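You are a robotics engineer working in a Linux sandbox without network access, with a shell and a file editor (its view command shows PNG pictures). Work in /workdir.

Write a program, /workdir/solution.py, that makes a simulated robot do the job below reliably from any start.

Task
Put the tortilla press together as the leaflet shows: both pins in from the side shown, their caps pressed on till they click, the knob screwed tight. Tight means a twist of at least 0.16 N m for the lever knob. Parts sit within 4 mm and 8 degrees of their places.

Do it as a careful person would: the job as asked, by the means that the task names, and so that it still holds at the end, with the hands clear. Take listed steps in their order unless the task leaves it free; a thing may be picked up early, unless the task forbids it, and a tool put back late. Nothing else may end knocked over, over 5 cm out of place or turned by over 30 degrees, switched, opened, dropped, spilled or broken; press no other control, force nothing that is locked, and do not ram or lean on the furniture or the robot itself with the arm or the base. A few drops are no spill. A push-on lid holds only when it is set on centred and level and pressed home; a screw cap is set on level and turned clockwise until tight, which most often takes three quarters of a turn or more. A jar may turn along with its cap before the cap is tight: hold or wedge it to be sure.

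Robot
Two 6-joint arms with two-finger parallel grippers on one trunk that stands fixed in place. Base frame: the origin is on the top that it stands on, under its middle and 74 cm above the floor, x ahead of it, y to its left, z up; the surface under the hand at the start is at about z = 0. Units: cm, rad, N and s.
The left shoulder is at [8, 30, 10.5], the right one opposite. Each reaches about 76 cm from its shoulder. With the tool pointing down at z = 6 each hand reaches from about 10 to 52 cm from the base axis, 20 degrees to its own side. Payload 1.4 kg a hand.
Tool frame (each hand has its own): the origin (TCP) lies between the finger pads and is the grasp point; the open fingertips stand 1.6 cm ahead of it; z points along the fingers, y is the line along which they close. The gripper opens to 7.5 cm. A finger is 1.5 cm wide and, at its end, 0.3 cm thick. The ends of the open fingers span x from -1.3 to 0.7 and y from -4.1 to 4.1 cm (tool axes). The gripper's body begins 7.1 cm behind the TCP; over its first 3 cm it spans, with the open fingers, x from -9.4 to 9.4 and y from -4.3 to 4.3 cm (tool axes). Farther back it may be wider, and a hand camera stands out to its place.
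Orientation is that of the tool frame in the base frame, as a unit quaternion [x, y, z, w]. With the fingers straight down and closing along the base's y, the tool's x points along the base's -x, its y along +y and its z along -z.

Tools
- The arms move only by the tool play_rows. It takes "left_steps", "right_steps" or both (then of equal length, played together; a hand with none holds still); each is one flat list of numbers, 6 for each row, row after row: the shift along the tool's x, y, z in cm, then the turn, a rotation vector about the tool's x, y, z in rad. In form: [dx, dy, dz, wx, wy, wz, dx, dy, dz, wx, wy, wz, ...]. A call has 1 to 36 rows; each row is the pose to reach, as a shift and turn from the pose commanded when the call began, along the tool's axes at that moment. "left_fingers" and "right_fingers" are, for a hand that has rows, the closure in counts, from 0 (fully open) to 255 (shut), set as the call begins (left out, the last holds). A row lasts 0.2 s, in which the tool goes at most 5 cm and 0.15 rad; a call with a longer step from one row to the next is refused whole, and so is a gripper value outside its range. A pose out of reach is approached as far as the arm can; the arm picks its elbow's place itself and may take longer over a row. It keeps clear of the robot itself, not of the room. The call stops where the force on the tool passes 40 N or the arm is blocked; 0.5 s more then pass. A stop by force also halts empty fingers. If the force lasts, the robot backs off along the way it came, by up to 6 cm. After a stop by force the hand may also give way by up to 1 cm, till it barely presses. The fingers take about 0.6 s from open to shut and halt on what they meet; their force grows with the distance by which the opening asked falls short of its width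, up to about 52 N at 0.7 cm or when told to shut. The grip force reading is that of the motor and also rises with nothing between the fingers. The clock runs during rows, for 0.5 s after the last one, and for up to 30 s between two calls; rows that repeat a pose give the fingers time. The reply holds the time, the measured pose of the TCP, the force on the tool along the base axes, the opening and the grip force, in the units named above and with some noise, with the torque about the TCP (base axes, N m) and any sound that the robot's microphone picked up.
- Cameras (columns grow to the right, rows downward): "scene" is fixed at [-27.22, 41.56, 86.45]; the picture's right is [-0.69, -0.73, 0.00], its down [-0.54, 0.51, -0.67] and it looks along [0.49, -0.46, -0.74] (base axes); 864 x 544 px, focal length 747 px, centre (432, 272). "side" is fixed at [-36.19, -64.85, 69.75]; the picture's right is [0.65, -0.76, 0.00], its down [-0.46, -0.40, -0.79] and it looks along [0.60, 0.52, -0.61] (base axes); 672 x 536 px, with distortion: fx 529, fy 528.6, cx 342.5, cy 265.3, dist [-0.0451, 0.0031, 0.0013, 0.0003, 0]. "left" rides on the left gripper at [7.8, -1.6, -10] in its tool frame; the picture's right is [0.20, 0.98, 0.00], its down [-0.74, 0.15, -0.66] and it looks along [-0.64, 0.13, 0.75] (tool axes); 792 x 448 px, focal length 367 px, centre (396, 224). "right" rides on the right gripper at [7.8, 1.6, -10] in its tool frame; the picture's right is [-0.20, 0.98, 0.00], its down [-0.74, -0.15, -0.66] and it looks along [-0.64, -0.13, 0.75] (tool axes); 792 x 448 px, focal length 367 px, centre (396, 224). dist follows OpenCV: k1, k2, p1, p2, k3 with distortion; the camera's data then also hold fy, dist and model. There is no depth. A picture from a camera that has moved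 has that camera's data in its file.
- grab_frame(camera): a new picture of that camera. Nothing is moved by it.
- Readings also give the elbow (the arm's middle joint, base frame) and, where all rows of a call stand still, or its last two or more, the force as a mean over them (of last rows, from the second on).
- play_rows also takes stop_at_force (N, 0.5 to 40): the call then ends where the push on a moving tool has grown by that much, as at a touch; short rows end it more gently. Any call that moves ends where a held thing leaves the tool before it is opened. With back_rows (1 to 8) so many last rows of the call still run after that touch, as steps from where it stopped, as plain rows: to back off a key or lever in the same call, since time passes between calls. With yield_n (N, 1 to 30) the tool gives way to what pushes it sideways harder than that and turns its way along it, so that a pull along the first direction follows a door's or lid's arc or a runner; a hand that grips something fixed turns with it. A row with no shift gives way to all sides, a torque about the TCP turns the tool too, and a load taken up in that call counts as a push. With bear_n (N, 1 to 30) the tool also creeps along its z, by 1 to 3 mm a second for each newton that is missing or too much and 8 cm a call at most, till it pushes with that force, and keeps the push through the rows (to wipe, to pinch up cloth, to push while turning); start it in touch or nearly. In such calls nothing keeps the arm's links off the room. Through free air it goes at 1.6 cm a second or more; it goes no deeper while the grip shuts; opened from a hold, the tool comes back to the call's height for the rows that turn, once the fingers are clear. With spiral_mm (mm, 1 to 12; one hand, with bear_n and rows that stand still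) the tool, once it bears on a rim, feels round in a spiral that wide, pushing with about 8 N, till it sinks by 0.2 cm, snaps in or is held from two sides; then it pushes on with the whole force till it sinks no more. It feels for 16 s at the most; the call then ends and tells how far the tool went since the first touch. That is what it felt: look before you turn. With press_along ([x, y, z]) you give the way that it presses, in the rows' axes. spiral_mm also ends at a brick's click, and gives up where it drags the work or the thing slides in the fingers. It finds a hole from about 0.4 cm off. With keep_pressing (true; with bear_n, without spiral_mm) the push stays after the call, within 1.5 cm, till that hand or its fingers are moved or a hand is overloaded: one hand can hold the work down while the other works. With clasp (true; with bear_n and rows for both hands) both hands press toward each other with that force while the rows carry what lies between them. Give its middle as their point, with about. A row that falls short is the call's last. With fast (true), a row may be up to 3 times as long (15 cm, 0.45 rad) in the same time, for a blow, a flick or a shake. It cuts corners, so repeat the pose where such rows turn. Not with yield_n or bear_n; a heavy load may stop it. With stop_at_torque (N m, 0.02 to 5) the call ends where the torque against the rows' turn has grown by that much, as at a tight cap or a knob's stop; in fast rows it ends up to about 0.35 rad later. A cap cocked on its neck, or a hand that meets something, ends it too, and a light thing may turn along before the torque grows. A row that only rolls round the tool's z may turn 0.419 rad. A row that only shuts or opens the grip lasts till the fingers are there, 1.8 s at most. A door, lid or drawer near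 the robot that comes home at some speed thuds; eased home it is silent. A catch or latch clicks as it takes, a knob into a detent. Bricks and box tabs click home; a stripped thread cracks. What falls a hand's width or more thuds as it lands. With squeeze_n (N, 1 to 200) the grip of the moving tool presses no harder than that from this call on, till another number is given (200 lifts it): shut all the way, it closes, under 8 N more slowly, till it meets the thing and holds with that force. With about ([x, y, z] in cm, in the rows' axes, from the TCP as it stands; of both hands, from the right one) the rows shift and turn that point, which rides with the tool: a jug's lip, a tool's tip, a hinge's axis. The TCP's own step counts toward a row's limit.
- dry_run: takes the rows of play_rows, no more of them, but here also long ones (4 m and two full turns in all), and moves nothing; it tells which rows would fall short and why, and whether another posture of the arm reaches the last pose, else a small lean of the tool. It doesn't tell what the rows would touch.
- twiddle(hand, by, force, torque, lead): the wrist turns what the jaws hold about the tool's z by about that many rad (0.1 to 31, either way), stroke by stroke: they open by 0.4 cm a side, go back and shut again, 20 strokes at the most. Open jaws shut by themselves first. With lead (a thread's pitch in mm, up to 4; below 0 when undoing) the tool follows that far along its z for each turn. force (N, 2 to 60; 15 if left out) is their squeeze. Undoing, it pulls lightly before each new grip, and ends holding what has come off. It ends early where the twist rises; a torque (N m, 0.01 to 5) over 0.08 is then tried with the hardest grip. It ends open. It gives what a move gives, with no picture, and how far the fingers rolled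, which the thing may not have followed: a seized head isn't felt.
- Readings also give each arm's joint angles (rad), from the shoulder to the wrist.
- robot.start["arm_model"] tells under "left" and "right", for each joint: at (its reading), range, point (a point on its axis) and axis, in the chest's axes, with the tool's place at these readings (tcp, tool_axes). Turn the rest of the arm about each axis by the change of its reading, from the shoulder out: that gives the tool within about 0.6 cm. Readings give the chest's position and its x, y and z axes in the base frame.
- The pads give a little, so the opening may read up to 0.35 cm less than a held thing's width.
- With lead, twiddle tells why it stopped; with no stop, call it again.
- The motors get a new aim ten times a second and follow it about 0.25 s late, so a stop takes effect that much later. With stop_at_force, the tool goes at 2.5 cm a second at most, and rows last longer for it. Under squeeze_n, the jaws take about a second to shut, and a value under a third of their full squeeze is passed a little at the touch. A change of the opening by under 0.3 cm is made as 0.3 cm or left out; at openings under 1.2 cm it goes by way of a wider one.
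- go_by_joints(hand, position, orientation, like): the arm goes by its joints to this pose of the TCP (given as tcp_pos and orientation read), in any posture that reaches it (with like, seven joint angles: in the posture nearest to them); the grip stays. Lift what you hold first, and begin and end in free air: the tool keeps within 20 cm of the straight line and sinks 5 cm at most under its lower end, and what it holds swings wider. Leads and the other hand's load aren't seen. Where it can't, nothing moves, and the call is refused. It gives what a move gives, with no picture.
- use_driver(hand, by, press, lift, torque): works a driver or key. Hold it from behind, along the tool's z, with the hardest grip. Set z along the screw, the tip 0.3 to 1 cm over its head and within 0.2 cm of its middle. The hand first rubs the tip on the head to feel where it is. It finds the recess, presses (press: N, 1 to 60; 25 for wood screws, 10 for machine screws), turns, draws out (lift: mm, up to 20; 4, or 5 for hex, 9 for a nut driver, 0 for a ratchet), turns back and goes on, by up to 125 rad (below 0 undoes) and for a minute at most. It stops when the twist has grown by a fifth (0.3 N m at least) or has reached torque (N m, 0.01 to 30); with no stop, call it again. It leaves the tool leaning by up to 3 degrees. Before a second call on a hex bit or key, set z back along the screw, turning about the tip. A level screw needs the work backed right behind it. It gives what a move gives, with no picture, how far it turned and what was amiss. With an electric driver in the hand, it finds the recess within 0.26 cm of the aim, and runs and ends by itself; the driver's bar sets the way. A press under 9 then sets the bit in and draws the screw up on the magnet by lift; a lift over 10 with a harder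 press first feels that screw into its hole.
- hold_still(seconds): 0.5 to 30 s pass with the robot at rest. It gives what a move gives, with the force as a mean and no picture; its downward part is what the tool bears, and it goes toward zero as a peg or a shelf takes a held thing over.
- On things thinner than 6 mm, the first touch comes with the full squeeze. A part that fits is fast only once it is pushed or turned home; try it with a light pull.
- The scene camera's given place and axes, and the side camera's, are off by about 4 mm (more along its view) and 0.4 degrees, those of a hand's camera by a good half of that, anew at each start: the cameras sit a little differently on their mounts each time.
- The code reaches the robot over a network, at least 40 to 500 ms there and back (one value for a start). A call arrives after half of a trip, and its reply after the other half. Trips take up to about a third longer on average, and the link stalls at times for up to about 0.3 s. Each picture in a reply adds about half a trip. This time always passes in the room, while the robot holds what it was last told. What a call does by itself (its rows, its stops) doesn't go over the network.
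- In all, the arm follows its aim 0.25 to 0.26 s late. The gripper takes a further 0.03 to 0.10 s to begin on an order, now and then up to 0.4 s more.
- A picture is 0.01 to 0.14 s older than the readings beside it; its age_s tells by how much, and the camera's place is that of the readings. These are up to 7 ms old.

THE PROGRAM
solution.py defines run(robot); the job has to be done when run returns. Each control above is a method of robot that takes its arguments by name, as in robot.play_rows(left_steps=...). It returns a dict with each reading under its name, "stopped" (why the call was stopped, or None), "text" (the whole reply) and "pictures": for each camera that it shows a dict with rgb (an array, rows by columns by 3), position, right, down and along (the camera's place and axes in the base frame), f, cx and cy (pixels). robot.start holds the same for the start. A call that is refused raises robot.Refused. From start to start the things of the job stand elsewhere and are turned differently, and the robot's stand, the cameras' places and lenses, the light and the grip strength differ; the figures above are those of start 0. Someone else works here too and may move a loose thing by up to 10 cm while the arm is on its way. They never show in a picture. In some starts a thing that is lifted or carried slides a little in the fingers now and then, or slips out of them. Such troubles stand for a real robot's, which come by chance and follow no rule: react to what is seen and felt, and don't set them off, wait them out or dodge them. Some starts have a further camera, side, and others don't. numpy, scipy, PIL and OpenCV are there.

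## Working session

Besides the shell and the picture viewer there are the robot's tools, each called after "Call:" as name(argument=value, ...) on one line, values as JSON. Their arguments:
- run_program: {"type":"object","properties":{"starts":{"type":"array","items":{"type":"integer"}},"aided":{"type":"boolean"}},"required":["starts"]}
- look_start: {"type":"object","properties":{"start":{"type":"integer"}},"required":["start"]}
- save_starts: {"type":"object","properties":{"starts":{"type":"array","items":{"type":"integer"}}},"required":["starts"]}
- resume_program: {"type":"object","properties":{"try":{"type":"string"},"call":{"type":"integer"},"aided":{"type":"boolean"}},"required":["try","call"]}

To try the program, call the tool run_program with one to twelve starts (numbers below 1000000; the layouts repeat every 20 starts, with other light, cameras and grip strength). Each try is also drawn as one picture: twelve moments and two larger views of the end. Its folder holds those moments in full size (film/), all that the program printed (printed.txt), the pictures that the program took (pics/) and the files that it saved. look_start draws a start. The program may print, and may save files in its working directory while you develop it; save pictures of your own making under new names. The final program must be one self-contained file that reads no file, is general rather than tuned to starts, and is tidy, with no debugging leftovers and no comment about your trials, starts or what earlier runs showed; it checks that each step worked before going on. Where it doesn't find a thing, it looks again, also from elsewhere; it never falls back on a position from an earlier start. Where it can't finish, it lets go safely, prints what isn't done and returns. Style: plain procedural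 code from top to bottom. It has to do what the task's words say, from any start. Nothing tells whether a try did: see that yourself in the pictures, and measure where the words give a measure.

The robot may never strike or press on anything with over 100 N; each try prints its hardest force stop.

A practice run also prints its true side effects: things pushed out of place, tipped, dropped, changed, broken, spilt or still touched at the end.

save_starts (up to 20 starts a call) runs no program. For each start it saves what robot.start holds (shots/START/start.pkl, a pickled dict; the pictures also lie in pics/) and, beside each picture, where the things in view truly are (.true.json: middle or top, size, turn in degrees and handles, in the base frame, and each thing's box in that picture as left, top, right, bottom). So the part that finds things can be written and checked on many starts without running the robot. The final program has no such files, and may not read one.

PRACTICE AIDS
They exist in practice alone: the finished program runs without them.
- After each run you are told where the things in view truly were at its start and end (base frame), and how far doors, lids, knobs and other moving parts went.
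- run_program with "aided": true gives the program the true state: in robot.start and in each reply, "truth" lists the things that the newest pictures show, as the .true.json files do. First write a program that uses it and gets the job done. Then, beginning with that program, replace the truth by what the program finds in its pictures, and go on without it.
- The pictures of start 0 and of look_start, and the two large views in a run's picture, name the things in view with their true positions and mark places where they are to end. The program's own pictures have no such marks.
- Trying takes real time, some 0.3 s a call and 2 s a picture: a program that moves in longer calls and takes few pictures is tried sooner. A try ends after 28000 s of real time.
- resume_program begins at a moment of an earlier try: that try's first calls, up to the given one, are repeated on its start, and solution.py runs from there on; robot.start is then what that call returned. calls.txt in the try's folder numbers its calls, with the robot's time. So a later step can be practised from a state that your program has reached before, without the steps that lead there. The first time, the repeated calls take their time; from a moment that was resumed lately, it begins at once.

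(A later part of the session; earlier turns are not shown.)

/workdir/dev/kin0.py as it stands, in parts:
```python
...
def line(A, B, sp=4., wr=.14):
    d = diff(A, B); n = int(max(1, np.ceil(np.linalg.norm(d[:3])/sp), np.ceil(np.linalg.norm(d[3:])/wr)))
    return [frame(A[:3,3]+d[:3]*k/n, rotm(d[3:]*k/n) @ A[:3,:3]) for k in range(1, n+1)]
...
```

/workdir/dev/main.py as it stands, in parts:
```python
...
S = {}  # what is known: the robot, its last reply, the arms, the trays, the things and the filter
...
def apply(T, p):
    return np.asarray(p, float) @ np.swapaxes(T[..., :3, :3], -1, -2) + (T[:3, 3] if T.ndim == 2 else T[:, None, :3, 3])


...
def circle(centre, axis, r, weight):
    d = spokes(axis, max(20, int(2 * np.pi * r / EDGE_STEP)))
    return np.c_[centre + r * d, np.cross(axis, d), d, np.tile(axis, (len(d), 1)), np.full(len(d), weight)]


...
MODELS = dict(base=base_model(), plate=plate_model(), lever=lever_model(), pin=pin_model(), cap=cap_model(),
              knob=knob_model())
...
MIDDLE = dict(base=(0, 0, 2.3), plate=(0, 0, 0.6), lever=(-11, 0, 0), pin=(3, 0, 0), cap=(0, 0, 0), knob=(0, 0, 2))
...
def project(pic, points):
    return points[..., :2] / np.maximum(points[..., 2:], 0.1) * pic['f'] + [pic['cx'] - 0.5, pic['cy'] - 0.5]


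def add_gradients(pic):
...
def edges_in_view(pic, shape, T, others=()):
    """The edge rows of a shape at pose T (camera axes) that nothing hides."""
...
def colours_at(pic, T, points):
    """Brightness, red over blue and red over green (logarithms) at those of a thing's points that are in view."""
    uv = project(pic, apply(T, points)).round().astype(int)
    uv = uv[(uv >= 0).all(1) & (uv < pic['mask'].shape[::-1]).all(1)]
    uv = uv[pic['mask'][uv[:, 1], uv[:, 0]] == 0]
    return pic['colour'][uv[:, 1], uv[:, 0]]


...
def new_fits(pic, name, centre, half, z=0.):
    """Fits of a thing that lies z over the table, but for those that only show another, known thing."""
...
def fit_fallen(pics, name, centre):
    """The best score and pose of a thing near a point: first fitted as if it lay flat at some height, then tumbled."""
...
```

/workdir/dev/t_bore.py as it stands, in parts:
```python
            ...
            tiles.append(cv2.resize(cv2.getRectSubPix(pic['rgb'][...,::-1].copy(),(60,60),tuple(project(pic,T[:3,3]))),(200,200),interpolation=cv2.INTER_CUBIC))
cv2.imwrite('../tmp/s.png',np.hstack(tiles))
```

Call:
run_program(starts=[0,3,4,6,8,9,12,13], aided=true)

```text
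start 0: the program ran to its end; ended at 1314 s after 477 calls; force stops 0; side effects: tp lever is still touched; picture: runs/024_start0/film.png
truly, at the start (base frame, cm): press base middle [29.6, -12.1, 3.9], turned -55.0 degrees; upper press plate middle [35.4, 24.0, 2.0], turned -144.0 degrees; press lever middle [30.3, -35.0, 1.9], turned -90.0 degrees; hinge pin middle [35.3, -46.4, 1.3], turned -101.0 degrees; hinge pin middle [41.3, -46.3, 1.3], turned -101.0 degrees; lever knob middle [15.8, -47.6, 2.3], turned 31.0 degrees; pin cap middle [19.2, 18.5, 1.3], turned 171.0 degrees; pin cap middle [19.2, 12.0, 1.3], turned 171.0 degrees; blue plate tray middle [31.2, 19.5, 0.8], turned -90.0 degrees; blue lever tray middle [30.8, -42.0, 0.8], turned -90.0 degrees; teal t-shirt middle [28.9, 48.7, 4.0], its own corners (two of the hem, then the upper outer ends) [[29.1, 40.9, 0.5], [28.9, 47.4, 0.5], [38.0, 53.5, 0.5], [21.0, 42.9, 0.5]], the middle of its top edge [30.5, 56.0, 1.6], 18% lying open; pink washing basket middle [29.2, 48.0, 3.5], turned -90.0 degrees; orange napkin middle [53.6, 48.0, 2.0], its own corners [[45.4, 53.6, 0.5], [48.0, 40.0, 0.5], [59.2, 39.1, 2.7], [62.5, 56.1, 2.2]], 31% lying open; white linen basket middle [53.9, 48.0, 2.3], turned -90.0 degrees; press leaflet middle [58.8, -10.0, 13.3], turned -90.0 degrees; yellow t-shirt middle [29.8, -68.0, 3.9], its own corners (two of the hem, then the upper outer ends) [[29.1, -72.9, 0.6], [30.8, -68.4, 0.5], [37.9, -62.7, 0.5], [19.2, -69.7, 0.5]], the middle of its top edge [28.8, -63.8, 1.1], 18% lying open
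truly, at the end (base frame, cm): press base middle [29.8, -5.6, 3.9], turned -90.0 degrees; upper press plate middle [28.4, -5.6, 4.0], turned -90.0 degrees; press lever middle [23.1, -15.1, 5.4], turned -105.0 degrees; hinge pin middle [35.3, -46.4, 1.3], turned -101.0 degrees; hinge pin middle [41.3, -46.3, 1.3], turned -101.0 degrees; lever knob middle [15.8, -47.6, 2.3], turned 31.0 degrees; pin cap middle [19.2, 18.5, 1.3], turned 172.0 degrees; pin cap middle [19.2, 12.0, 1.3], turned 172.0 degrees; blue plate tray middle [31.2, 19.5, 0.8], turned -90.0 degrees; teal t-shirt middle [28.9, 48.7, 4.0], its own corners (two of the hem, then the upper outer ends) [[29.1, 40.9, 0.5], [28.9, 47.4, 0.5], [38.0, 53.5, 0.5], [21.0, 42.9, 0.5]], the middle of its top edge [30.5, 56.0, 1.6], 18% lying open; pink washing basket middle [29.2, 48.0, 3.5], turned -90.0 degrees; blue lever tray middle [30.8, -42.0, 0.8], turned -90.0 degrees; orange napkin middle [53.6, 48.0, 2.0], its own corners [[45.4, 53.6, 0.5], [48.0, 40.0, 0.5], [59.2, 39.1, 2.7], [62.5, 56.1, 2.2]], 31% lying open; white linen basket middle [53.9, 48.0, 2.3], turned -90.0 degrees; press leaflet middle [58.8, -10.0, 13.3], turned -90.0 degrees
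Trouble (drop): the lever slipped out of the right hand
Trouble (drop): the lever slipped out of the right hand
Trouble (drop): the lever slipped out of the right hand
Trouble (drop): the lever slipped out of the right hand
Trouble (pick): the lever cannot be gripped where it lies
Trouble (draw back): the base was not found
Trouble (pick): the lever cannot be gripped where it lies
Trouble (draw back): the base was not found
Trouble (pick): the lever cannot be gripped where it lies

start 3: the program ran to its end; ended at 1213 s after 450 calls; force stops 0; side effects: none; picture: runs/024_start3/film.png
truly, at the start (base frame, cm): press base middle [24.2, -0.5, 3.9], turned -77.0 degrees; upper press plate middle [40.3, 31.5, 2.0], turned -90.0 degrees; press lever middle [34.6, -23.0, 1.9], turned -87.0 degrees; hinge pin middle [40.2, -34.1, 1.3], turned -99.0 degrees; hinge pin middle [46.2, -33.8, 1.3], turned -99.0 degrees; lever knob middle [23.8, -36.6, 2.3], turned 94.0 degrees; pin cap middle [24.2, 28.5, 1.3], turned 172.0 degrees; pin cap middle [24.2, 22.0, 1.3], turned 172.0 degrees; blue plate tray middle [36.2, 29.5, 0.8], turned -90.0 degrees; blue lever tray middle [35.5, -29.9, 0.8], turned -87.0 degrees; yellow t-shirt middle [34.8, -58.0, 3.9], its own corners (two of the hem, then the upper outer ends) [[34.1, -62.9, 0.6], [35.8, -58.4, 0.5], [42.9, -52.7, 0.5], [24.2, -59.7, 0.5]], the middle of its top edge [33.8, -53.8, 1.1], 18% lying open; pink washing basket middle [34.2, 58.0, 3.5], turned -90.0 degrees; teal t-shirt middle [33.9, 58.7, 4.0], its own corners (two of the hem, then the upper outer ends) [[34.1, 50.9, 0.5], [33.9, 57.4, 0.5], [43.0, 63.5, 0.5], [26.0, 52.9, 0.5]], the middle of its top edge [35.5, 66.0, 1.6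], 18% lying open; blue washing basket middle [34.2, -58.0, 3.5], turned -90.0 degrees; orange napkin middle [58.6, 58.0, 2.0], its own corners [[50.4, 63.6, 0.5], [53.0, 50.0, 0.5], [64.2, 49.1, 2.7], [67.5, 66.1, 2.2]], 31% lying open; white linen basket middle [58.9, 58.0, 2.3], turned -90.0 degrees
truly, at the end (base frame, cm): press base middle [26.9, -0.3, 3.9], turned -92.0 degrees; upper press plate middle [25.4, -0.2, 4.0], turned -92.0 degrees; press lever middle [33.7, 14.4, 2.3], turned -92.0 degrees; hinge pin middle [40.2, -34.1, 1.3], turned -99.0 degrees; hinge pin middle [46.2, -33.8, 1.3], turned -99.0 degrees; lever knob middle [23.8, -36.6, 2.3], turned 94.0 degrees; pin cap middle [24.2, 28.5, 1.3], turned 172.0 degrees; pin cap middle [24.2, 22.0, 1.3], turned 172.0 degrees; blue lever tray middle [35.5, -29.9, 0.8], turned -87.0 degrees; blue plate tray middle [36.2, 29.6, 0.8], turned -90.0 degrees; yellow t-shirt middle [34.8, -58.0, 3.9], its own corners (two of the hem, then the upper outer ends) [[34.1, -62.9, 0.6], [35.8, -58.4, 0.5], [42.9, -52.7, 0.5], [24.2, -59.7, 0.5]], the middle of its top edge [33.8, -53.8, 1.1], 18% lying open; blue washing basket middle [34.2, -58.0, 3.5], turned -90.0 degrees; press leaflet middle [63.8, 0.0, 13.3], turned -90.0 degrees; green dish towel middle [58.8, -58.4, 2.2], its own corners [[67.5, -51.9, 0.5], [50.7, -49.2, 0.5], [50.3, -63.8, 0.5], [67.5, -66.2, 0.5]], 25% lying open; grey linen basket middle [58.9, -58.0, 2.3], turned -90.0 degrees
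Trouble (drop): the lever slipped out of the right hand
Trouble (draw back): the base was not found
Trouble (drop): the lever slipped out of the right hand
Trouble (drop): the lever slipped out of the right hand
Trouble (drop): the lever slipped out of the right hand
Trouble (drop): the lever slipped out of the right hand
Trouble (drop): the lever slipped out of the right hand
Trouble (pick): the lever slipped out of the right hand
Trouble (drop): the lever slipped out of the right hand
Trouble (pick): the lever cannot be gripped where it lies
Trouble (pick): the lever cannot be gripped where it lies
Trouble (pick): the lever cannot be gripped where it lies
Trouble (pick): the lever cannot be gripped where it lies

start 4: the program ran to its end; ended at 1373 s after 477 calls; force stops 0; side effects: none; picture: runs/024_start4/film.png
truly, at the start (base frame, cm): press base middle [21.2, -10.7, 3.9], turned 74.0 degrees; upper press plate middle [35.3, 21.5, 2.0], turned -90.0 degrees; press lever middle [29.5, -32.6, 1.9], turned -90.0 degrees; hinge pin middle [34.6, -44.0, 1.3], turned -101.0 degrees; hinge pin middle [40.6, -43.9, 1.3], turned -101.0 degrees; lever knob middle [15.6, -49.5, 2.3], turned -53.0 degrees; pin cap middle [19.2, 18.5, 1.3], turned 172.0 degrees; pin cap middle [19.2, 12.0, 1.3], turned 172.0 degrees; blue plate tray middle [31.2, 19.5, 0.8], turned -90.0 degrees; blue lever tray middle [30.1, -39.6, 0.8], turned -90.0 degrees; teal t-shirt middle [28.9, 48.7, 4.0], its own corners (two of the hem, then the upper outer ends) [[29.1, 40.9, 0.5], [28.9, 47.4, 0.5], [38.0, 53.5, 0.5], [21.0, 42.9, 0.5]], the middle of its top edge [30.5, 56.0, 1.6], 18% lying open; pink washing basket middle [29.2, 48.0, 3.5], turned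 -90.0 degrees; orange napkin middle [53.6, 48.0, 2.0], its own corners [[45.4, 53.6, 0.5], [48.0, 40.0, 0.5], [59.2, 39.1, 2.7], [62.5, 56.1, 2.2]], 31% lying open; white linen basket middle [53.9, 48.0, 2.3], turned -90.0 degrees; press leaflet middle [58.8, -10.0, 13.3], turned -90.0 degrees; yellow t-shirt middle [29.8, -68.0, 3.9], its own corners (two of the hem, then the upper outer ends) [[29.1, -72.9, 0.6], [30.8, -68.4, 0.5], [37.9, -62.7, 0.5], [19.2, -69.7, 0.5]], the middle of its top edge [28.8, -63.8, 1.1], 18% lying open
truly, at the end (base frame, cm): press base middle [28.4, -5.8, 3.9], turned -89.0 degrees; upper press plate middle [26.8, -5.8, 4.0], turned -88.0 degrees; press lever middle [23.0, 4.1, 1.5], turned 126.0 degrees; hinge pin middle [34.6, -44.0, 1.3], turned -101.0 degrees; hinge pin middle [40.6, -43.9, 1.3], turned -101.0 degrees; lever knob middle [15.6, -49.5, 2.3], turned -53.0 degrees; pin cap middle [19.2, 18.5, 1.3], turned 172.0 degrees; pin cap middle [19.2, 12.0, 1.3], turned 172.0 degrees; blue lever tray middle [30.1, -39.6, 0.8], turned -90.0 degrees; blue plate tray middle [31.2, 19.6, 0.8], turned -90.0 degrees; press leaflet middle [58.8, -10.0, 13.3], turned -90.0 degrees; yellow t-shirt middle [29.8, -68.0, 3.9], its own corners (two of the hem, then the upper outer ends) [[29.1, -72.9, 0.6], [30.8, -68.4, 0.5], [37.9, -62.7, 0.5], [19.2, -69.7, 0.5]], the middle of its top edge [28.8, -63.8, 1.1], 18% lying open; blue washing basket middle [29.2, -68.0, 3.5], turned -90.0 degrees; pink washing basket middle [29.2, 48.0, 3.5], turned -90.0 degrees
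Trouble (fit the plate): the plate slipped out of the left hand
Trouble (drop): the lever slipped out of the right hand
Trouble (drop): the lever slipped out of the right hand
Trouble (drop): the lever slipped out of the right hand
Trouble (pick): the lever could not be turned to a good grip
Trouble (drop): the lever slipped out of the right hand
Trouble (pick): the lever cannot be gripped where it lies
Trouble (pick): the fingers met something at the lever
Trouble (pick): the fingers met something at the lever
Trouble (pick): the fingers met something at the lever

start 6: the program ran to its end; ended at 1225 s after 312 calls; force stops 0; side effects: none; picture: runs/024_start6/film.png
truly, at the start (base frame, cm): press base middle [32.2, 8.6, 3.9], turned -73.0 degrees; upper press plate middle [39.7, 34.8, 2.0], turned -34.0 degrees; press lever middle [34.7, -13.1, 1.9], turned -91.0 degrees; hinge pin middle [39.6, -24.6, 1.3], turned -102.0 degrees; hinge pin middle [45.6, -24.6, 1.3], turned -102.0 degrees; lever knob middle [24.5, -27.1, 2.3], turned -104.0 degrees; pin cap middle [23.3, 38.1, 1.3], turned 172.0 degrees; pin cap middle [23.3, 31.6, 1.3], turned 172.0 degrees; blue plate tray middle [35.4, 39.1, 0.8], turned -91.0 degrees; blue lever tray middle [35.1, -20.1, 0.8], turned -91.0 degrees; yellow t-shirt middle [34.8, -48.0, 3.9], its own corners (two of the hem, then the upper outer ends) [[34.1, -52.9, 0.6], [35.8, -48.4, 0.5], [42.9, -42.7, 0.5], [24.2, -49.7, 0.5]], the middle of its top edge [33.8, -43.8, 1.1], 18% lying open; blue washing basket middle [34.2, -48.0, 3.5], turned -90.0 degrees; green dish towel middle [58.8, -48.4, 2.2], its own corners [[67.5, -41.9, 0.5], [50.7, -39.2, 0.5], [50.3, -53.8, 0.5], [67.5,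 -56.2, 0.5]], 25% lying open; grey linen basket middle [58.9, -48.0, 2.3], turned -90.0 degrees; press leaflet middle [63.8, 10.0, 13.3], turned -90.0 degrees; pink washing basket middle [34.2, 68.0, 3.5], turned -90.0 degrees
truly, at the end (base frame, cm): press base middle [28.8, 3.8, 3.9], turned -89.0 degrees; upper press plate middle [27.8, 3.1, 4.0], turned -94.0 degrees; press lever middle [32.9, -10.6, 2.1], turned 89.0 degrees; hinge pin middle [39.6, -24.6, 1.3], turned -102.0 degrees; hinge pin middle [45.6, -24.7, 1.3], turned -102.0 degrees; lever knob middle [24.5, -27.1, 2.3], turned -104.0 degrees; pin cap middle [23.3, 38.1, 1.3], turned 171.0 degrees; pin cap middle [23.3, 31.6, 1.3], turned 171.0 degrees; blue lever tray middle [35.1, -20.1, 0.8], turned -91.0 degrees; yellow t-shirt middle [34.8, -48.0, 3.9], its own corners (two of the hem, then the upper outer ends) [[34.1, -52.9, 0.6], [35.8, -48.4, 0.5], [42.9, -42.7, 0.5], [24.2, -49.7, 0.5]], the middle of its top edge [33.8, -43.8, 1.1], 18% lying open; blue washing basket middle [34.2, -48.0, 3.5], turned -90.0 degrees; blue plate tray middle [35.4, 39.1, 0.8], turned -91.0 degrees; press leaflet middle [63.8, 10.0, 13.3], turned -90.0 degrees; green dish towel middle [58.8, -48.4, 2.2], its own corners [[67.5, -41.9, 0.5], [50.7, -39.2, 0.5], [50.3, -53.8, 0.5], [67.5, -56.2, 0.5]], 25% lying open; grey linen basket middle [58.9, -48.0, 2.3], turned -90.0 degrees
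Trouble (drop): the lever slipped out of the right hand
Trouble (pick): the fingers met something at the lever
Trouble (pick): the lever was not found
Trouble (pick): the lever was not found
Trouble (pick): the lever cannot be gripped where it lies

start 8: the program ran to its end; ended at 632 s after 199 calls; force stops 0; side effects: none; picture: runs/024_start8/film.png
truly, at the start (base frame, cm): press base middle [22.0, -7.3, 3.9], turned -114.0 degrees; upper press plate middle [44.0, 28.4, 2.0], turned -9.0 degrees; press lever middle [35.1, -29.4, 1.9], turned -90.0 degrees; hinge pin middle [40.0, -40.9, 1.3], turned -102.0 degrees; hinge pin middle [46.0, -40.9, 1.3], turned -102.0 degrees; lever knob middle [20.2, -47.3, 2.3], turned -85.0 degrees; pin cap middle [24.2, 23.5, 1.3], turned 171.0 degrees; pin cap middle [24.2, 17.0, 1.3], turned 171.0 degrees; blue plate tray middle [36.2, 24.5, 0.8], turned -90.0 degrees; blue lever tray middle [35.5, -36.4, 0.8], turned -90.0 degrees; teal t-shirt middle [33.9, 53.7, 4.0], its own corners (two of the hem, then the upper outer ends) [[34.1, 45.9, 0.5], [33.9, 52.4, 0.5], [43.0, 58.5, 0.5], [26.0, 47.9, 0.5]], the middle of its top edge [35.5, 61.0, 1.6], 18% lying open; pink washing basket middle [34.2, 53.0, 3.5], turned -90.0 degrees; orange napkin middle [58.6, 53.0, 2.0], its own corners [[50.4, 58.6, 0.5], [53.0, 45.0, 0.5], [64.2, 44.1, 2.7], [67.5, 61.1, 2.2]], 31% lying open; white linen basket middle [58.9, 53.0, 2.3], turned -90.0 degrees; press leaflet middle [63.9, -6.3, 13.3], turned -90.0 degrees; yellow t-shirt middle [34.8, -63.0, 3.9], its own corners (two of the hem, then the upper outer ends) [[34.1, -67.9, 0.6], [35.8, -63.4, 0.5], [42.9, -57.7, 0.5], [24.2, -64.7, 0.5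]], the middle of its top edge [33.8, -58.8, 1.1], 18% lying open
truly, at the end (base frame, cm): press base middle [27.0, -4.7, 3.9], turned -91.0 degrees; upper press plate middle [25.5, -4.6, 4.0], turned -91.0 degrees; press lever middle [13.3, -23.2, 2.6], turned -102.0 degrees; hinge pin middle [40.0, -40.9, 1.3], turned -102.0 degrees; hinge pin middle [46.0, -40.9, 1.3], turned -102.0 degrees; lever knob middle [20.3, -47.4, 2.3], turned -85.0 degrees; pin cap middle [24.2, 23.4, 1.3], turned 172.0 degrees; pin cap middle [24.2, 16.9, 1.3], turned 172.0 degrees; blue lever tray middle [35.5, -36.5, 0.8], turned -90.0 degrees; blue plate tray middle [36.2, 24.5, 0.8], turned -90.0 degrees; yellow t-shirt middle [34.8, -63.0, 3.9], its own corners (two of the hem, then the upper outer ends) [[34.1, -67.9, 0.6], [35.8, -63.4, 0.5], [42.9, -57.7, 0.5], [24.2, -64.7, 0.5]], the middle of its top edge [33.8, -58.8, 1.1], 18% lying open; blue washing basket middle [34.2, -63.0, 3.5], turned -90.0 degrees; press leaflet middle [63.9, -6.3, 13.3], turned -90.0 degrees
Trouble (drop): the lever slipped out of the right hand
Trouble (pick): the lever cannot be gripped where it lies
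Trouble (pick): the lever cannot be gripped where it lies
Trouble (pick): the lever cannot be gripped where it lies
Trouble (pick): the lever cannot be gripped where it lies

start 9: the program ran to its end; ended at 1279 s after 345 calls; force stops 0; side effects: tp lever is still touched; picture: runs/024_start9/film.png
truly, at the start (base frame, cm): press base middle [41.1, -5.2, 3.9], turned -19.0 degrees; upper press plate middle [41.1, 21.1, 2.0], turned 109.0 degrees; press lever middle [34.3, -28.6, 1.9], turned -93.0 degrees; hinge pin middle [38.7, -40.3, 1.3], turned -105.0 degrees; hinge pin middle [44.7, -40.6, 1.3], turned -105.0 degrees; lever knob middle [20.7, -41.7, 2.3], turned -42.0 degrees; pin cap middle [24.2, 23.5, 1.3], turned 172.0 degrees; pin cap middle [24.2, 17.0, 1.3], turned 172.0 degrees; blue plate tray middle [36.2, 24.5, 0.8], turned -90.0 degrees; blue lever tray middle [34.4, -35.6, 0.8], turned -93.0 degrees; teal t-shirt middle [33.9, 53.7, 4.0], its own corners (two of the hem, then the upper outer ends) [[34.1, 45.9, 0.5], [33.9, 52.4, 0.5], [43.0, 58.5, 0.5], [26.0, 47.9, 0.5]], the middle of its top edge [35.5, 61.0, 1.6], 18% lying open; pink washing basket middle [34.2, 53.0, 3.5], turned -90.0 degrees; orange napkin middle [58.6, 53.0, 2.0], its own corners [[50.4, 58.6, 0.5], [53.0, 45.0, 0.5], [64.2, 44.1, 2.7], [67.5, 61.1, 2.2]], 31% lying open; white linen basket middle [58.9, 53.0, 2.3], turned -90.0 degrees; press leaflet middle [63.8, -5.0, 13.3], turned -90.0 degrees; yellow t-shirt middle [34.8, -63.0, 3.9], its own corners (two of the hem, then the upper outer ends) [[34.1, -67.9, 0.6], [35.8, -63.4, 0.5], [42.9, -57.7, 0.5], [24.2, -64.7, 0.5]], the middle of its top edge [33.8, -58.8, 1.1], 18%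 lying open
truly, at the end (base frame, cm): press base middle [28.5, -5.4, 3.9], turned -93.0 degrees; upper press plate middle [26.9, -5.2, 4.0], turned -92.0 degrees; press lever middle [36.5, -27.1, 5.2], turned 91.0 degrees; hinge pin middle [38.7, -40.3, 1.3], turned -105.0 degrees; hinge pin middle [44.7, -40.6, 1.3], turned -105.0 degrees; lever knob middle [20.7, -41.7, 2.3], turned -42.0 degrees; pin cap middle [24.2, 23.5, 1.3], turned 172.0 degrees; pin cap middle [24.2, 17.0, 1.3], turned 172.0 degrees; blue lever tray middle [34.4, -35.6, 0.8], turned -93.0 degrees; blue plate tray middle [36.2, 24.5, 0.8], turned -90.0 degrees; teal t-shirt middle [33.9, 53.7, 4.0], its own corners (two of the hem, then the upper outer ends) [[34.1, 45.9, 0.5], [33.9, 52.4, 0.5], [43.0, 58.5, 0.5], [26.0, 47.9, 0.5]], the middle of its top edge [35.5, 61.0, 1.6], 18% lying open; pink washing basket middle [34.2, 53.0, 3.5], turned -90.0 degrees; press leaflet middle [63.8, -5.0, 13.3], turned -90.0 degrees; yellow t-shirt middle [34.8, -63.0, 3.9], its own corners (two of the hem, then the upper outer ends) [[34.1, -67.9, 0.6], [35.8, -63.4, 0.5], [42.9, -57.7, 0.5], [24.2, -64.7, 0.5]], the middle of its top edge [33.8, -58.8, 1.1], 18% lying open; blue washing basket middle [34.2, -63.0, 3.5], turned -90.0 degrees; orange napkin middle [58.6, 53.0, 2.0], its own corners [[50.4, 58.6, 0.5], [53.0, 45.0, 0.5], [64.2, 44.1, 2.7], [67.5, 61.1, 2.2]], 31% lying open
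Trouble (fit the plate): the plate slipped out of the left hand
Trouble (drop): the lever slipped out of the right hand
Trouble (pick): the lever cannot be gripped where it lies
Trouble (pick): the lever cannot be gripped where it lies
Trouble (pick): the lever cannot be gripped where it lies

start 12: the program ran to its end; ended at 1405 s after 395 calls; force stops 0; side effects: none; picture: runs/024_start12/film.png
truly, at the start (base frame, cm): press base middle [33.6, 9.3, 3.9], turned -113.0 degrees; upper press plate middle [40.4, 42.8, 2.0], turned 111.0 degrees; press lever middle [34.3, -14.2, 1.9], turned -95.0 degrees; hinge pin middle [38.3, -26.0, 1.3], turned -107.0 degrees; hinge pin middle [44.2, -26.5, 1.3], turned -107.0 degrees; lever knob middle [19.2, -28.3, 2.3], turned -132.0 degrees; pin cap middle [24.2, 38.5, 1.3], turned 171.0 degrees; pin cap middle [24.2, 32.0, 1.3], turned 171.0 degrees; blue plate tray middle [36.2, 39.5, 0.8], turned -90.0 degrees; blue lever tray middle [34.2, -21.2, 0.8], turned -95.0 degrees; yellow t-shirt middle [34.8, -48.0, 3.9], its own corners (two of the hem, then the upper outer ends) [[34.1, -52.9, 0.6], [35.8, -48.4, 0.5], [42.9, -42.7, 0.5], [24.2, -49.7, 0.5]], the middle of its top edge [33.8, -43.8, 1.1], 18% lying open; blue washing basket middle [34.2, -48.0, 3.5], turned -90.0 degrees; green dish towel middle [58.8, -48.4, 2.2], its own corners [[67.5, -41.9, 0.5], [50.7, -39.2, 0.5], [50.3, -53.8, 0.5], [67.5, -56.2, 0.5]], 25% lying open; grey linen basket middle [58.9, -48.0, 2.3], turned -90.0 degrees; press leaflet middle [63.8, 10.0, 13.3], turned -90.0 degrees; pink washing basket middle [34.2, 68.0, 3.5], turned -90.0 degrees
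truly, at the end (base frame, cm): press base middle [28.1, 7.6, 3.9], turned -85.0 degrees; upper press plate middle [26.7, 6.9, 4.0], turned -88.0 degrees; press lever middle [25.4, 7.9, 6.6], turned -78.0 degrees; hinge pin middle [38.3, -26.0, 1.3], turned -107.0 degrees; hinge pin middle [44.2, -26.5, 1.3], turned -107.0 degrees; lever knob middle [19.2, -28.3, 2.3], turned -132.0 degrees; pin cap middle [24.2, 38.5, 1.3], turned 172.0 degrees; pin cap middle [24.2, 32.0, 1.3], turned 172.0 degrees; blue lever tray middle [34.2, -21.2, 0.8], turned -95.0 degrees; yellow t-shirt middle [34.8, -48.0, 3.9], its own corners (two of the hem, then the upper outer ends) [[34.1, -52.9, 0.6], [35.8, -48.4, 0.5], [42.9, -42.7, 0.5], [24.2, -49.7, 0.5]], the middle of its top edge [33.8, -43.8, 1.1], 18% lying open; blue washing basket middle [34.2, -48.0, 3.5], turned -90.0 degrees; blue plate tray middle [36.2, 39.5, 0.8], turned -90.0 degrees; green dish towel middle [58.8, -48.4, 2.2], its own corners [[67.5, -41.9, 0.5], [50.7, -39.2, 0.5], [50.3, -53.8, 0.5], [67.5, -56.2, 0.5]], 25% lying open; grey linen basket middle [58.9, -48.0, 2.3], turned -90.0 degrees; press leaflet middle [63.8, 10.0, 13.3], turned -90.0 degrees; glass lid middle [25.9, -23.5, -23.9], turned -90.0 degrees
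Trouble (drop): the lever slipped out of the right hand
Trouble (pick): the lever was not found
Trouble (pick): the lever was not found
Trouble (pick): the lever cannot be gripped where it lies
Trouble (pick): the lever cannot be gripped where it lies

start 13: the program ran to its end; ended at 987 s after 303 calls; force stops 0; side effects: tp lever is still touched; picture: runs/024_start13/film.png
truly, at the start (base frame, cm): press base middle [25.2, -10.3, 3.9], turned -59.0 degrees; upper press plate middle [36.1, 16.1, 2.0], turned -80.0 degrees; press lever middle [30.4, -32.8, 1.9], turned -89.0 degrees; hinge pin middle [35.5, -44.2, 1.3], turned -101.0 degrees; hinge pin middle [41.5, -44.1, 1.3], turned -101.0 degrees; lever knob middle [21.6, -46.6, 2.3], turned -41.0 degrees; pin cap middle [19.2, 18.5, 1.3], turned 172.0 degrees; pin cap middle [19.2, 12.0, 1.3], turned 172.0 degrees; yellow t-shirt middle [29.8, -68.0, 3.9], its own corners (two of the hem, then the upper outer ends) [[29.1, -72.9, 0.6], [30.8, -68.4, 0.5], [37.9, -62.7, 0.5], [19.2, -69.7, 0.5]], the middle of its top edge [28.8, -63.8, 1.1], 18% lying open; blue washing basket middle [29.2, -68.0, 3.5], turned -90.0 degrees; blue plate tray middle [31.2, 19.5, 0.8], turned -90.0 degrees; teal t-shirt middle [28.9, 48.7, 4.0], its own corners (two of the hem, then the upper outer ends) [[29.1, 40.9, 0.5], [28.9, 47.4, 0.5], [38.0, 53.5, 0.5], [21.0, 42.9, 0.5]], the middle of its top edge [30.5, 56.0, 1.6], 18% lying open; pink washing basket middle [29.2, 48.0, 3.5], turned -90.0 degrees; orange napkin middle [53.6, 48.0, 2.0], its own corners [[45.4, 53.6, 0.5], [48.0, 40.0, 0.5], [59.2, 39.1, 2.7], [62.5, 56.1, 2.2]], 31% lying open; white linen basket middle [53.9,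 48.0, 2.3], turned -90.0 degrees; blue lever tray middle [31.0, -39.8, 0.8], turned -89.0 degrees
truly, at the end (base frame, cm): press base middle [27.8, -4.2, 3.9], turned -89.0 degrees; upper press plate middle [26.3, -4.2, 4.0], turned -89.0 degrees; press lever middle [32.0, -17.7, 5.4], turned -90.0 degrees; hinge pin middle [35.5, -44.2, 1.3], turned -101.0 degrees; hinge pin middle [41.5, -44.1, 1.3], turned -101.0 degrees; lever knob middle [21.6, -46.6, 2.3], turned -41.0 degrees; pin cap middle [19.2, 18.4, 1.3], turned 172.0 degrees; pin cap middle [19.2, 11.9, 1.3], turned 172.0 degrees; blue plate tray middle [31.2, 19.5, 0.8], turned -90.0 degrees; teal t-shirt middle [28.9, 48.7, 4.0], its own corners (two of the hem, then the upper outer ends) [[29.1, 40.9, 0.5], [28.9, 47.4, 0.5], [38.0, 53.5, 0.5], [21.0, 42.9, 0.5]], the middle of its top edge [30.5, 56.0, 1.6], 18% lying open; pink washing basket middle [29.2, 48.0, 3.5], turned -90.0 degrees; blue lever tray middle [31.0, -39.8, 0.8], turned -89.0 degrees; press leaflet middle [58.8, -10.0, 13.3], turned -90.0 degrees; orange napkin middle [53.6, 48.0, 2.0], its own corners [[45.4, 53.6, 0.5], [48.0, 40.0, 0.5], [59.2, 39.1, 2.7], [62.5, 56.1, 2.2]], 31% lying open; white linen basket middle [53.9, 48.0, 2.3], turned -90.0 degrees
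Trouble (drop): the lever slipped out of the right hand
Trouble (pick): the lever was not where it had been seen
Trouble (drop): the lever slipped out of the right hand
```

```bash
cd /workdir; for s in 0 3 4 6 8 9 12 13; do echo == $s; sed -n '/STAGE fit the first pin/,$p' runs/024_start$s/log.txt | grep -E 'DROP|fell|TROUBLE|HELD|GAVE|KEEP' | grep -v 'slipped' | sed -E 's/^[0-9]+ [0-9]+s //; s/TROUBLE the //; s/HELD lever [0-9]+ after ([0-9]).*yaw (.*) believed (.*) wall.*/HELD \2 \3/; s/KEEP fall_//; s/.pkl//; s/([0-9]\.[0-9])[0-9]([] ])/\1\2/2g; s/ where it lies//; s/ lever//' | tr '\n' ';' | sed 's/;DROP/\nDROP/g; s/;fell//g'; echo; done
```

```text
== 0
HELD 0.00 0.64
DROP 0.39 0.4 [2.1 -18.8 8.1];044 0.48 [45.8 -24.1 0.6] [-0.0 -0.1 0.9] -0.34;HELD 0.00 0.44
DROP 1.08 1.4 [-0.5 0.1 10.2];053 0.49 [39.3 -5.0 6.5] [-0.0 -0.0 1.0] -3.17;HELD -3.00 -2.97
DROP 0.60 46.6 [-0.7 -0.3 11.4];060 0.48 [39.1 -5.0 7.9] [0.0 0.4 0.9] -1.50;065 0.62 [32.6 -18.0 0.5] [-0.0 0.0 1.0] -15.35;HELD -16.00 -15.24
DROP 1.06 -4.5 [-0.6 -0.2 10.0];072 0.33 [37.8 -4.8 7.6] [0.0 -0.3 0.9] 0.47;077 0.39 [42.0 -57.2 7.2] [-0.0 0.2 0.9] 0.20;080 0.39 [42.2 -56.8 5.3] [-0.0 0.1 0.9] 0.22;083 0.43 [42.5 -57.3 9.3] [0.1 0.9 -0.0] 0.03;lever cannot be gripped;base was not found;106 0.40 [37.4 -56.6 2.5] [-0.1 0.9 -0.1] 0.94;111 0.44 [41.2 -57.5 8.7] [0.0 -1.0 -0.0] -0.08;lever cannot be gripped;base was not found;134 0.44 [18.0 -57.0 7.3] [0.1 -0.9 -0.1] -178.77;lever cannot be gripped;138 0.42 [22.1 -57.1 4.0] [-0.0 -0.1 0.9] 179.73;143 0.36 [20.5 -57.3 7.6] [0.0 0.9 0.3] -178.80;146 0.33 [18.3 -57.3 8.1] [0.2 -0.9 -0.1] -176.97;151 0.52 [39.9 -4.9 7.8] [0.0 -0.4 0.9] 0.70;156 0.50 [33.1 -17.5 0.9] [-0.0 0.0 1.0] -14.90;HELD -15.00 -14.45;
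== 3
HELD 3.00 2.22
DROP 1.04 -0.5 [-0.2 0.1 10.4];base was not found;056 0.49 [38.3 -0.6 7.5] [0.0 -0.0 1.0] -3.08;HELD -2.00 -2.64
DROP 0.72 0.0 [-0.4 -0.0 10.5];063 0.58 [37.1 -0.3 6.2] [-0.0 0.0 1.0] -0.14;HELD 0.00 -0.17
DROP 0.56 -1.5 [-0.5 -0.0 10.7];070 0.45 [36.3 -0.5 3.5] [-0.1 0.0 0.9] -3.06;HELD -3.00 -4.34
DROP 1.13 49.2 [-0.6 -0.4 11.2];077 0.43 [32.5 3.2 5.5] [0.1 -0.9 -0.1] -26.64;082 0.53 [16.7 19.9 1.2] [0.0 -0.0 1.0] 74.22;HELD 75.00 74.82
DROP 0.83 48.1 [-1.9 1.0 10.9];089 0.50 [35.2 5.3 3.2] [-0.1 -0.0 -0.9] 8.92;094 0.50 [14.7 20.5 1.2] [0.0 -0.0 1.0] 74.84;HELD 76.00 75.62
DROP 0.65 0 [-4.9 3.3 8.7];101 0.54 [32.4 7.7 3.6] [-0.0 0.0 1.0] 23.69;109 0.44 [29.0 12.0 0.7] [-0.0 -0.0 1.0] 12.96;HELD 14.00 13.13
DROP 0.69 5.7 [4.1 4.8 15.1];116 0.58 [45.4 14.2 0.7] [-0.1 0.0 1.0] -2.95;lever cannot be gripped;120 0.58 [45.0 14.1 0.8] [-0.0 0.0 1.0] -3.44;lever cannot be gripped;124 0.50 [45.0 13.9 0.9] [-0.0 0.0 1.0] -2.98;lever cannot be gripped;128 0.53 [45.5 14.3 0.6] [-0.1 0.0 0.9] -1.62;lever cannot be gripped;GAVE UP 7;
== 4
HELD 1.00 0.34
DROP 0.42 -1.1 [3.5 -16.0 7.3];045 0.55 [42.4 -21.1 0.6] [-0.0 -0.0 1.0] -0.16;HELD 0.00 -0.30
DROP 0.63 -1.5 [1.9 -5.6 9.3];052 0.55 [40.5 -14.0 0.6] [-0.0 -0.0 1.0] 8.74;HELD 181.00 0.46
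DROP 0.86 2.1 [-0.4 -1.0 10.0];061 0.31 [37.8 -6.7 6.1] [0.0 -0.3 -0.9] 0.49;068 0.36 [17.5 -5.6 5.3] [-0.1 0.2 0.9] -176.44;071 0.53 [37.6 -6.5 9.0] [0.1 0.1 0.9] 1.81;076 0.60 [35.5 -17.1 0.8] [-0.0 0.0 -1.0] 0.22;081 0.64 [29.5 -24.0 2.3] [-0.0 0.1 -0.9] 2.64;086 0.63 [5.7 -4.4 2.0] [0.0 0.7 -0.7] 138.86;091 0.59 [7.8 -5.7 1.9] [0.0 1.0 -0.0] 134.19;lever could not be turned to a good grip;097 0.54 [9.5 -11.2 1.1] [0.0 0.0 1.0] 150.15;HELD 150.00 150.50
DROP 1.03 49.5 [-0.9 -0.1 11.4];104 0.30 [18.9 -5.5 4.2] [-0.2 -0.0 0.9] -178.37;111 0.41 [12.1 4.1 1.5] [0.0 1.0 0.0] 179.51;114 0.65 [33.4 3.5 1.6] [-0.0 -1.0 -0.0] -1.06;lever cannot be gripped;118 0.53 [33.4 3.7 1.5] [0.0 1.0 0.0] -1.07;fingers met something at the;124 0.48 [33.5 3.6 1.5] [-0.0 1.0 -0.0] -0.64;fingers met something at the;130 0.58 [33.5 3.6 1.8] [0.0 1.0 -0.0] -1.09;fingers met something at the;GAVE UP 4;
== 6
HELD 0.00 0.21
DROP 0.57 49.2 [2.9 -8.1 9.9];042 0.47 [42.9 -4.3 1.8] [-0.0 -1.0 -0.0] 8.25;fingers met something at the;048 0.31 [22.1 -14.3 2.5] [-0.0 -1.0 0.0] -153.47;055 0.36 [39.6 -5.7 3.2] [0.0 -1.0 0.0] 27.12;058 0.27 [39.0 -27.6 2.7] [-0.1 0.0 0.9] -89.81;061 0.24 [40.3 1.3 6.8] [-0.5 0.4 0.7] 12.81;064 0.24 [16.4 -19.5 10.8] [0.2 -0.9 0.2] 176.33;067 0.40 [30.4 26.0 1.9] [0.0 -0.8 -0.4] -179.64;071 0.36 [19.2 25.8 2.2] [0.0 0.9 0.3] -179.46;074 0.27 [18.3 -19.0 8.1] [0.0 0.1 0.9] 89.66;079 0.30 [28.1 26.6 1.5] [0.0 -0.2 0.9] -178.81;lever was not found;084 0.39 [42.6 -4.9 2.1] [0.0 -0.9 -0.1] 26.51;091 0.26 [54.0 -10.6 2.0] [-0.0 0.2 0.9] -87.26;094 0.36 [42.7 -4.8 1.6] [-0.0 1.0 -0.0] 26.94;097 0.33 [42.7 -4.1 3.4] [0.0 1.0 -0.0] 27.96;100 0.31 [18.9 -19.0 3.5] [0.0 -0.9 -0.1] -151.99;104 0.36 [26.5 -35.0 2.6] [0.0 -0.8 -0.4] -179.51;107 0.27 [39.8 26.6 1.1] [-0.0 -1.0 0.0] 0.50;110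 0.29 [36.7 -34.9 2.6] [-0.1 0.9 0.0] -0.17;115 0.30 [45.2 26.4 1.5] [0.0 -0.9 0.3] -1.04;lever was not found;120 0.47 [42.7 -4.6 1.8] [-0.0 1.0 -0.0] 27.12;lever cannot be gripped;GAVE UP 1;
== 8
HELD 0.00 -1.59
DROP 0.99 0 [-0.8 -0.1 10.6];038 0.24 [36.9 -5.5 7.5] [-0.0 0.9 0.1] -1.97;043 0.29 [44.9 -53.2 3.1] [-0.0 0.0 1.0] -1.43;048 0.46 [37.2 -5.4 7.9] [0.0 0.4 -0.9] -1.15;053 0.49 [23.1 -26.0 3.0] [0.0 0.0 0.9] -13.44;lever cannot be gripped;057 0.43 [23.1 -25.9 3.1] [0.1 0.0 0.9] -13.83;lever cannot be gripped;061 0.52 [23.4 -25.9 2.8] [0.0 0.0 1.0] -13.41;lever cannot be gripped;065 0.47 [23.1 -25.9 2.7] [0.0 0.0 1.0] -13.47;lever cannot be gripped;GAVE UP 1;
== 9
HELD -3.00 -3.85
DROP 0.38 -24.4 [7.1 -14.6 9.0];046 0.35 [23.5 -22.0 4.8] [0.0 -0.0 1.0] 176.41;051 0.43 [22.6 -54.9 8.7] [0.0 -1.0 -0.0] 179.32;lever cannot be gripped;055 0.31 [45.5 -53.4 5.4] [-0.3 0.9 -0.2] 4.03;060 0.40 [25.3 -22.1 4.8] [0.0 -1.0 -0.0] 176.00;063 0.37 [45.6 -19.6 1.7] [-0.0 0.7 0.6] -4.71;068 0.42 [46.7 -52.2 3.0] [0.0 0.9 0.1] -3.19;lever cannot be gripped;072 0.26 [23.9 -55.5 4.4] [0.1 0.9 0.2] 179.15;077 0.33 [20.6 -22.0 4.4] [0.0 0.2 -0.9] 177.43;080 0.32 [29.5 -53.8 11.7] [-0.2 -0.0 0.9] 177.83;083 0.35 [51.1 -23.0 5.2] [0.0 -0.8 -0.5] 88.87;088 0.35 [50.7 -52.5 2.0] [-0.0 0.5 0.8] -92.58;091 0.47 [22.3 -51.0 2.0] [0.0 0.7 0.6] 176.50;lever cannot be gripped;095 0.34 [44.7 -55.7 7.4] [0.0 1.0 -0.0] -1.06;100 0.37 [23.1 -17.4 1.6] [0.0 0.5 0.8] 175.61;103 0.30 [45.4 -20.1 2.6] [-0.0 0.4 0.8] -4.18;108 0.22 [30.9 -24.8 10.3] [0.1 -0.1 -0.9] 60.06;111 0.34 [17.0 -25.9 3.0] [0.0 -1.0 0.0] 86.96;115 0.40 [45.6 -19.5 1.4] [-0.0 0.6 0.7] -3.93;118 0.28 [40.4 -24.2 4.9] [0.0 -0.0 -1.0] -5.91;121 0.47 [45.6 -20.1 3.4] [-0.0 0.9 -0.4] -4.43;126 0.49 [47.3 -27.6 0.8] [-0.0 -0.0 1.0] 0.82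;HELD 181.00 -0.39;
== 12
HELD -5.00 -7.53
DROP 1.01 46.0 [-1.1 -0.9 10.4];043 0.33 [40.0 7.5 7.4] [0.0 -0.6 0.7] -1.27;048 0.32 [15.2 -14.1 0.9] [-0.4 0.1 0.8] 87.79;054 0.29 [54.4 24.2 1.0] [-0.0 0.2 0.9] -1.37;059 0.25 [53.3 -11.7 0.7] [-0.0 0.1 0.9] -11.15;062 0.32 [49.6 -11.4 3.4] [-0.0 1.0 0.0] -8.89;065 0.30 [38.4 8.7 2.0] [-0.0 0.3 0.9] 0.17;068 0.29 [21.8 26.4 0.9] [-0.0 -0.2 0.9] 172.61;072 0.30 [43.8 25.2 0.8] [0.0 0.2 0.9] -3.58;075 0.27 [18.7 -4.7 2.9] [0.0 -0.0 1.0] 79.54;lever was not found;080 0.30 [39.9 7.7 7.1] [0.0 -0.6 0.7] -1.70;087 0.40 [23.7 54.6 1.0] [-0.0 -0.2 0.9] 175.45;090 0.30 [25.1 -6.9 3.4] [-0.0 -0.9 0.1] 172.03;093 0.29 [55.6 38.1 3.1] [0.0 0.9 0.2] 86.53;097 0.31 [36.1 10.3 3.0] [-0.0 0.5 0.8] 3.67;100 0.25 [48.4 -12.3 6.5] [-0.2 0.3 0.9] -4.06;103 0.29 [22.4 -5.9 2.4] [0.0 -0.3 0.9] 173.16;107 0.28 [28.4 25.4 1.6] [-0.0 -0.9 -0.2] 175.97;111 0.34 [46.7 22.7 1.5] [0.0 -0.9 0.2] -4.28;114 0.27 [18.7 -7.7 1.2] [-0.1 -0.2 0.9] 74.95;117 0.29 [9.5 29.7 2.0] [-0.0 0.9 0.1] -60.03;lever was not found;121 0.42 [37.0 8.1 7.0] [0.0 -0.1 0.9] -2.57;126 0.31 [18.4 -4.6 1.3] [0.0 0.2 0.9] 81.63;131 0.34 [37.0 9.8 4.6] [-0.0 0.7 0.6] 2.57;134 0.27 [22.4 -5.8 1.3] [0.0 -0.6 0.7] 171.67;138 0.48 [40.7 10.2 3.1] [0.0 0.5 0.8] -1.18;lever cannot be gripped;142 0.47 [37.3 7.4 7.1] [0.0 0.8 0.4] -2.77;lever cannot be gripped;GAVE UP 1;
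== 13
HELD 1.00 0.69
DROP 0.44 46.4 [4.3 -16.0 8.9];038 0.39 [19.9 -14.8 0.9] [-0.0 -0.0 1.0] -179.57;045 0.38 [20.1 -15.3 1.3] [0.0 -0.0 1.0] -178.13;048 0.38 [20.3 -15.1 1.2] [-0.0 1.0 -0.0] -179.07;051 0.35 [49.1 26.2 8.6] [0.0 0.5 -0.8] -5.09;054 0.39 [20.3 -14.9 0.7] [-0.0 -0.0 1.0] -178.82;057 0.33 [47.7 -42.4 3.9] [0.0 0.0 1.0] -91.86;060 0.42 [42.7 -14.2 0.7] [-0.0 0.0 1.0] 2.80;lever was not where it had been seen;065 0.54 [42.8 -14.3 1.2] [-0.0 -1.0 -0.0] 2.92;070 0.29 [42.6 -20.0 2.4] [0.0 -0.0 1.0] -6.30;075 0.31 [49.2 -34.8 0.9] [-0.0 0.0 1.0] 89.14;078 0.30 [48.0 -33.9 2.5] [-0.0 -0.4 0.8] 90.32;083 0.38 [42.8 -18.1 1.1] [0.0 0.0 1.0] -0.59;086 0.55 [42.8 -17.9 0.6] [-0.0 0.0 1.0] -0.12;HELD 0.00 0.08;095 0.64 [42.9 -17.1 0.7] [-0.0 0.0 1.0] 3.73;HELD 0.00 0.08;
```

```bash
cd /workdir/dev && cat > fall.py <<'E'
import glob, pickle, sys, time, os
import numpy as np, cv2
import main as M
from main import *
np.set_printoptions(precision=2, suppress=True, linewidth=200)
FILES = sorted(glob.glob('/workdir/runs/*/fall_*.pkl'))
def tag(f): return f.split('/')[-2][1:3] + '_' + f.split('start')[1].split('/')[0] + ':' + f[-7:-4]
def load(f):
    d = pickle.load(open(f, 'rb')); S.clear(); S.update(d['S'])
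    d['pics'] = [add_gradients(p) for p in d['pics']]
    t = d['truth'][{'lever': 'press lever', 'plate': 'upper press plate'}[d['name']]]
    d['centre'], d['yaw'] = np.array(t['centre']), t['yaw']
    return d
def byname(t): return [f for f in FILES if tag(f) == t][0]
def draw(d, T, w=520):
    out = []
    for p in d['pics']:
        im = p['rgb'][..., ::-1].copy()
        if T is not None:
            C = inv(p['pose']) @ T
            for u, v in project(p, apply(C, edges_in_view(p, MODELS[d['name']], C)[:, :3])): cv2.circle(im, (int(u+.5), int(v+.5)), 1, (0,255,0), -1)
        out.append(cv2.resize(im, (w, w*448//792), interpolation=cv2.INTER_AREA))
    return np.hstack(out + [0*out[0]] * (3 - len(out)))
E
cat > f0.py <<'E'
from fall import *
from multiprocessing import Pool
def one(f):
    d = load(f); t0 = time.process_time()
    if d['name'] != 'lever': return None
    s, T = fit_fallen(d['pics'], 'lever', apply(d['guess'], MIDDLE['lever']))
    if T is None: return None
    pts = np.linspace((-22, 0, 0), (0, 0, 0), 40)
    cols = [colours_at(p, inv(p['pose']) @ T, pts) for p in d['pics']]
    return tag(f), s, T, norm(apply(T, MIDDLE['lever']) - d['centre']), norm((apply(d['guess'], MIDDLE['lever']) - d['centre'])[:2]), cols, time.process_time() - t0
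if __name__ == '__main__':
    R = [r for r in Pool(2).map(one, FILES, 1) if r]; pickle.dump(R, open('../tmp/f0.pkl', 'wb')); print(len(R), np.mean([r[6] for r in R]))
E
export OMP_NUM_THREADS=1; (time python3 f0.py) > ../tmp/f0.txt 2>&1 &
sleep 570; cat ../tmp/f0.txt
```

```text
(no output)
```

```bash
cd /workdir/dev; for i in $(seq 56); do pgrep -f f0.py >/dev/null || break; sleep 10; done; cat ../tmp/f0.txt; ls ../runs/*/fall_*.pkl | wc -l; pgrep -f f0.py
```

```text
133 13.91826165579699

real	15m45.956s
user	30m57.461s
sys	0m2.225s
135
```

```bash
cd /workdir/dev; cat > f1.py <<'E'
from fall import *
R = pickle.load(open('../tmp/f0.pkl', 'rb'))
im = np.full((500, 1000, 3), 255, np.uint8)
for t, s, T, e, ge, cols, _ in R:
    c = np.vstack(cols); m = np.median(c, 0); col = (0,160,0) if e < 2.2 else (0,0,255)
    cv2.circle(im, (int(200 + m[1]*130), int(300 - m[2]*200)), int(2 + max(0, s-0.3)*25), col, 1)
    cv2.circle(im, (int(700 + m[1]*130), int(480 - (m[0]-3.3)*200)), int(2 + max(0, s-0.3)*25), col, 1)
for x0 in (200, 700):
    for v in (-1, -0.5, 0, 0.5, 1, 1.5): cv2.line(im, (int(x0+v*130), 0), (int(x0+v*130), 499), (220,220,220)); cv2.putText(im, str(v), (int(x0+v*130), 495), 0, 0.4, 0)
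for v in (-0.5, 0, 0.5, 1): cv2.putText(im, str(v), (0, int(300-v*200)), 0, 0.4, 0)
for v in (3.5, 4, 4.5, 5, 5.5): cv2.putText(im, str(v), (480, int(480-(v-3.3)*200)), 0, 0.4, 0)
cv2.imwrite('../tmp/s.png', im)
print(sum(r[3] < 2.2 for r in R), sum(r[4] < 6 for r in R))
E
python3 f1.py
```

```text
60 71
```

View /workdir/tmp/s.png

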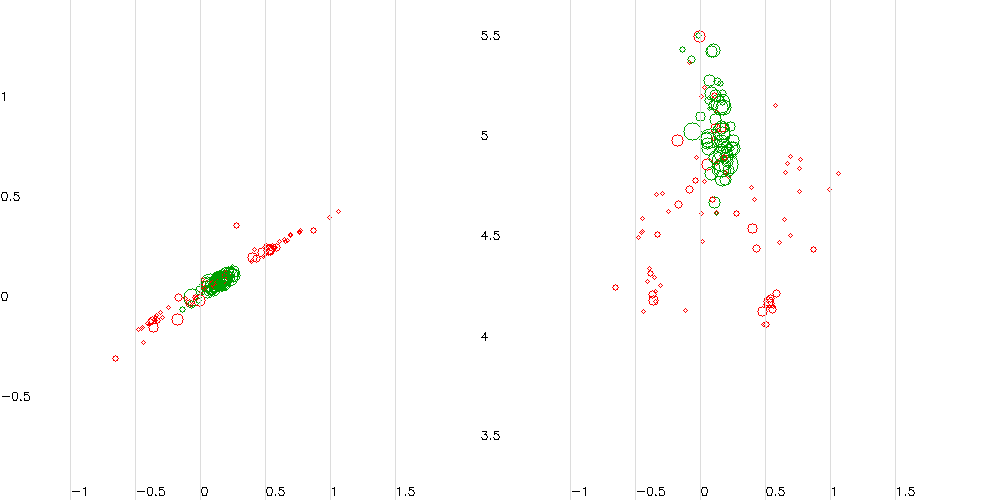

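```bash
cd /workdir/dev; cat > f2.py <<'E'
from fall import *
from multiprocessing import Pool
def one(f):
    d = load(f); c = apply(d['guess'], MIDDLE[d['name']])
    return tag(f), [(k, z, s, T) for k, pic in enumerate(d['pics']) for z in (0, 1.3, 2.8, 4.4, 6, 7.5) for s, T in new_fits(pic, d['name'], c, (5, 5), z)]
if __name__ == '__main__':
    R = pickle.load(open('../tmp/f0.pkl', 'rb'))
    use = [r[0] for r in R if r[4] < 6 or r[1] > 0.37]
    pickle.dump(dict(Pool(2).map(one, [byname(t) for t in use], 1)), open('../tmp/starts.pkl', 'wb')); print(len(use))
E
export OMP_NUM_THREADS=1; time python3 f2.py
```

```text
85
real	3m53.069s
user	7m34.531s
sys	0m1.421s
```

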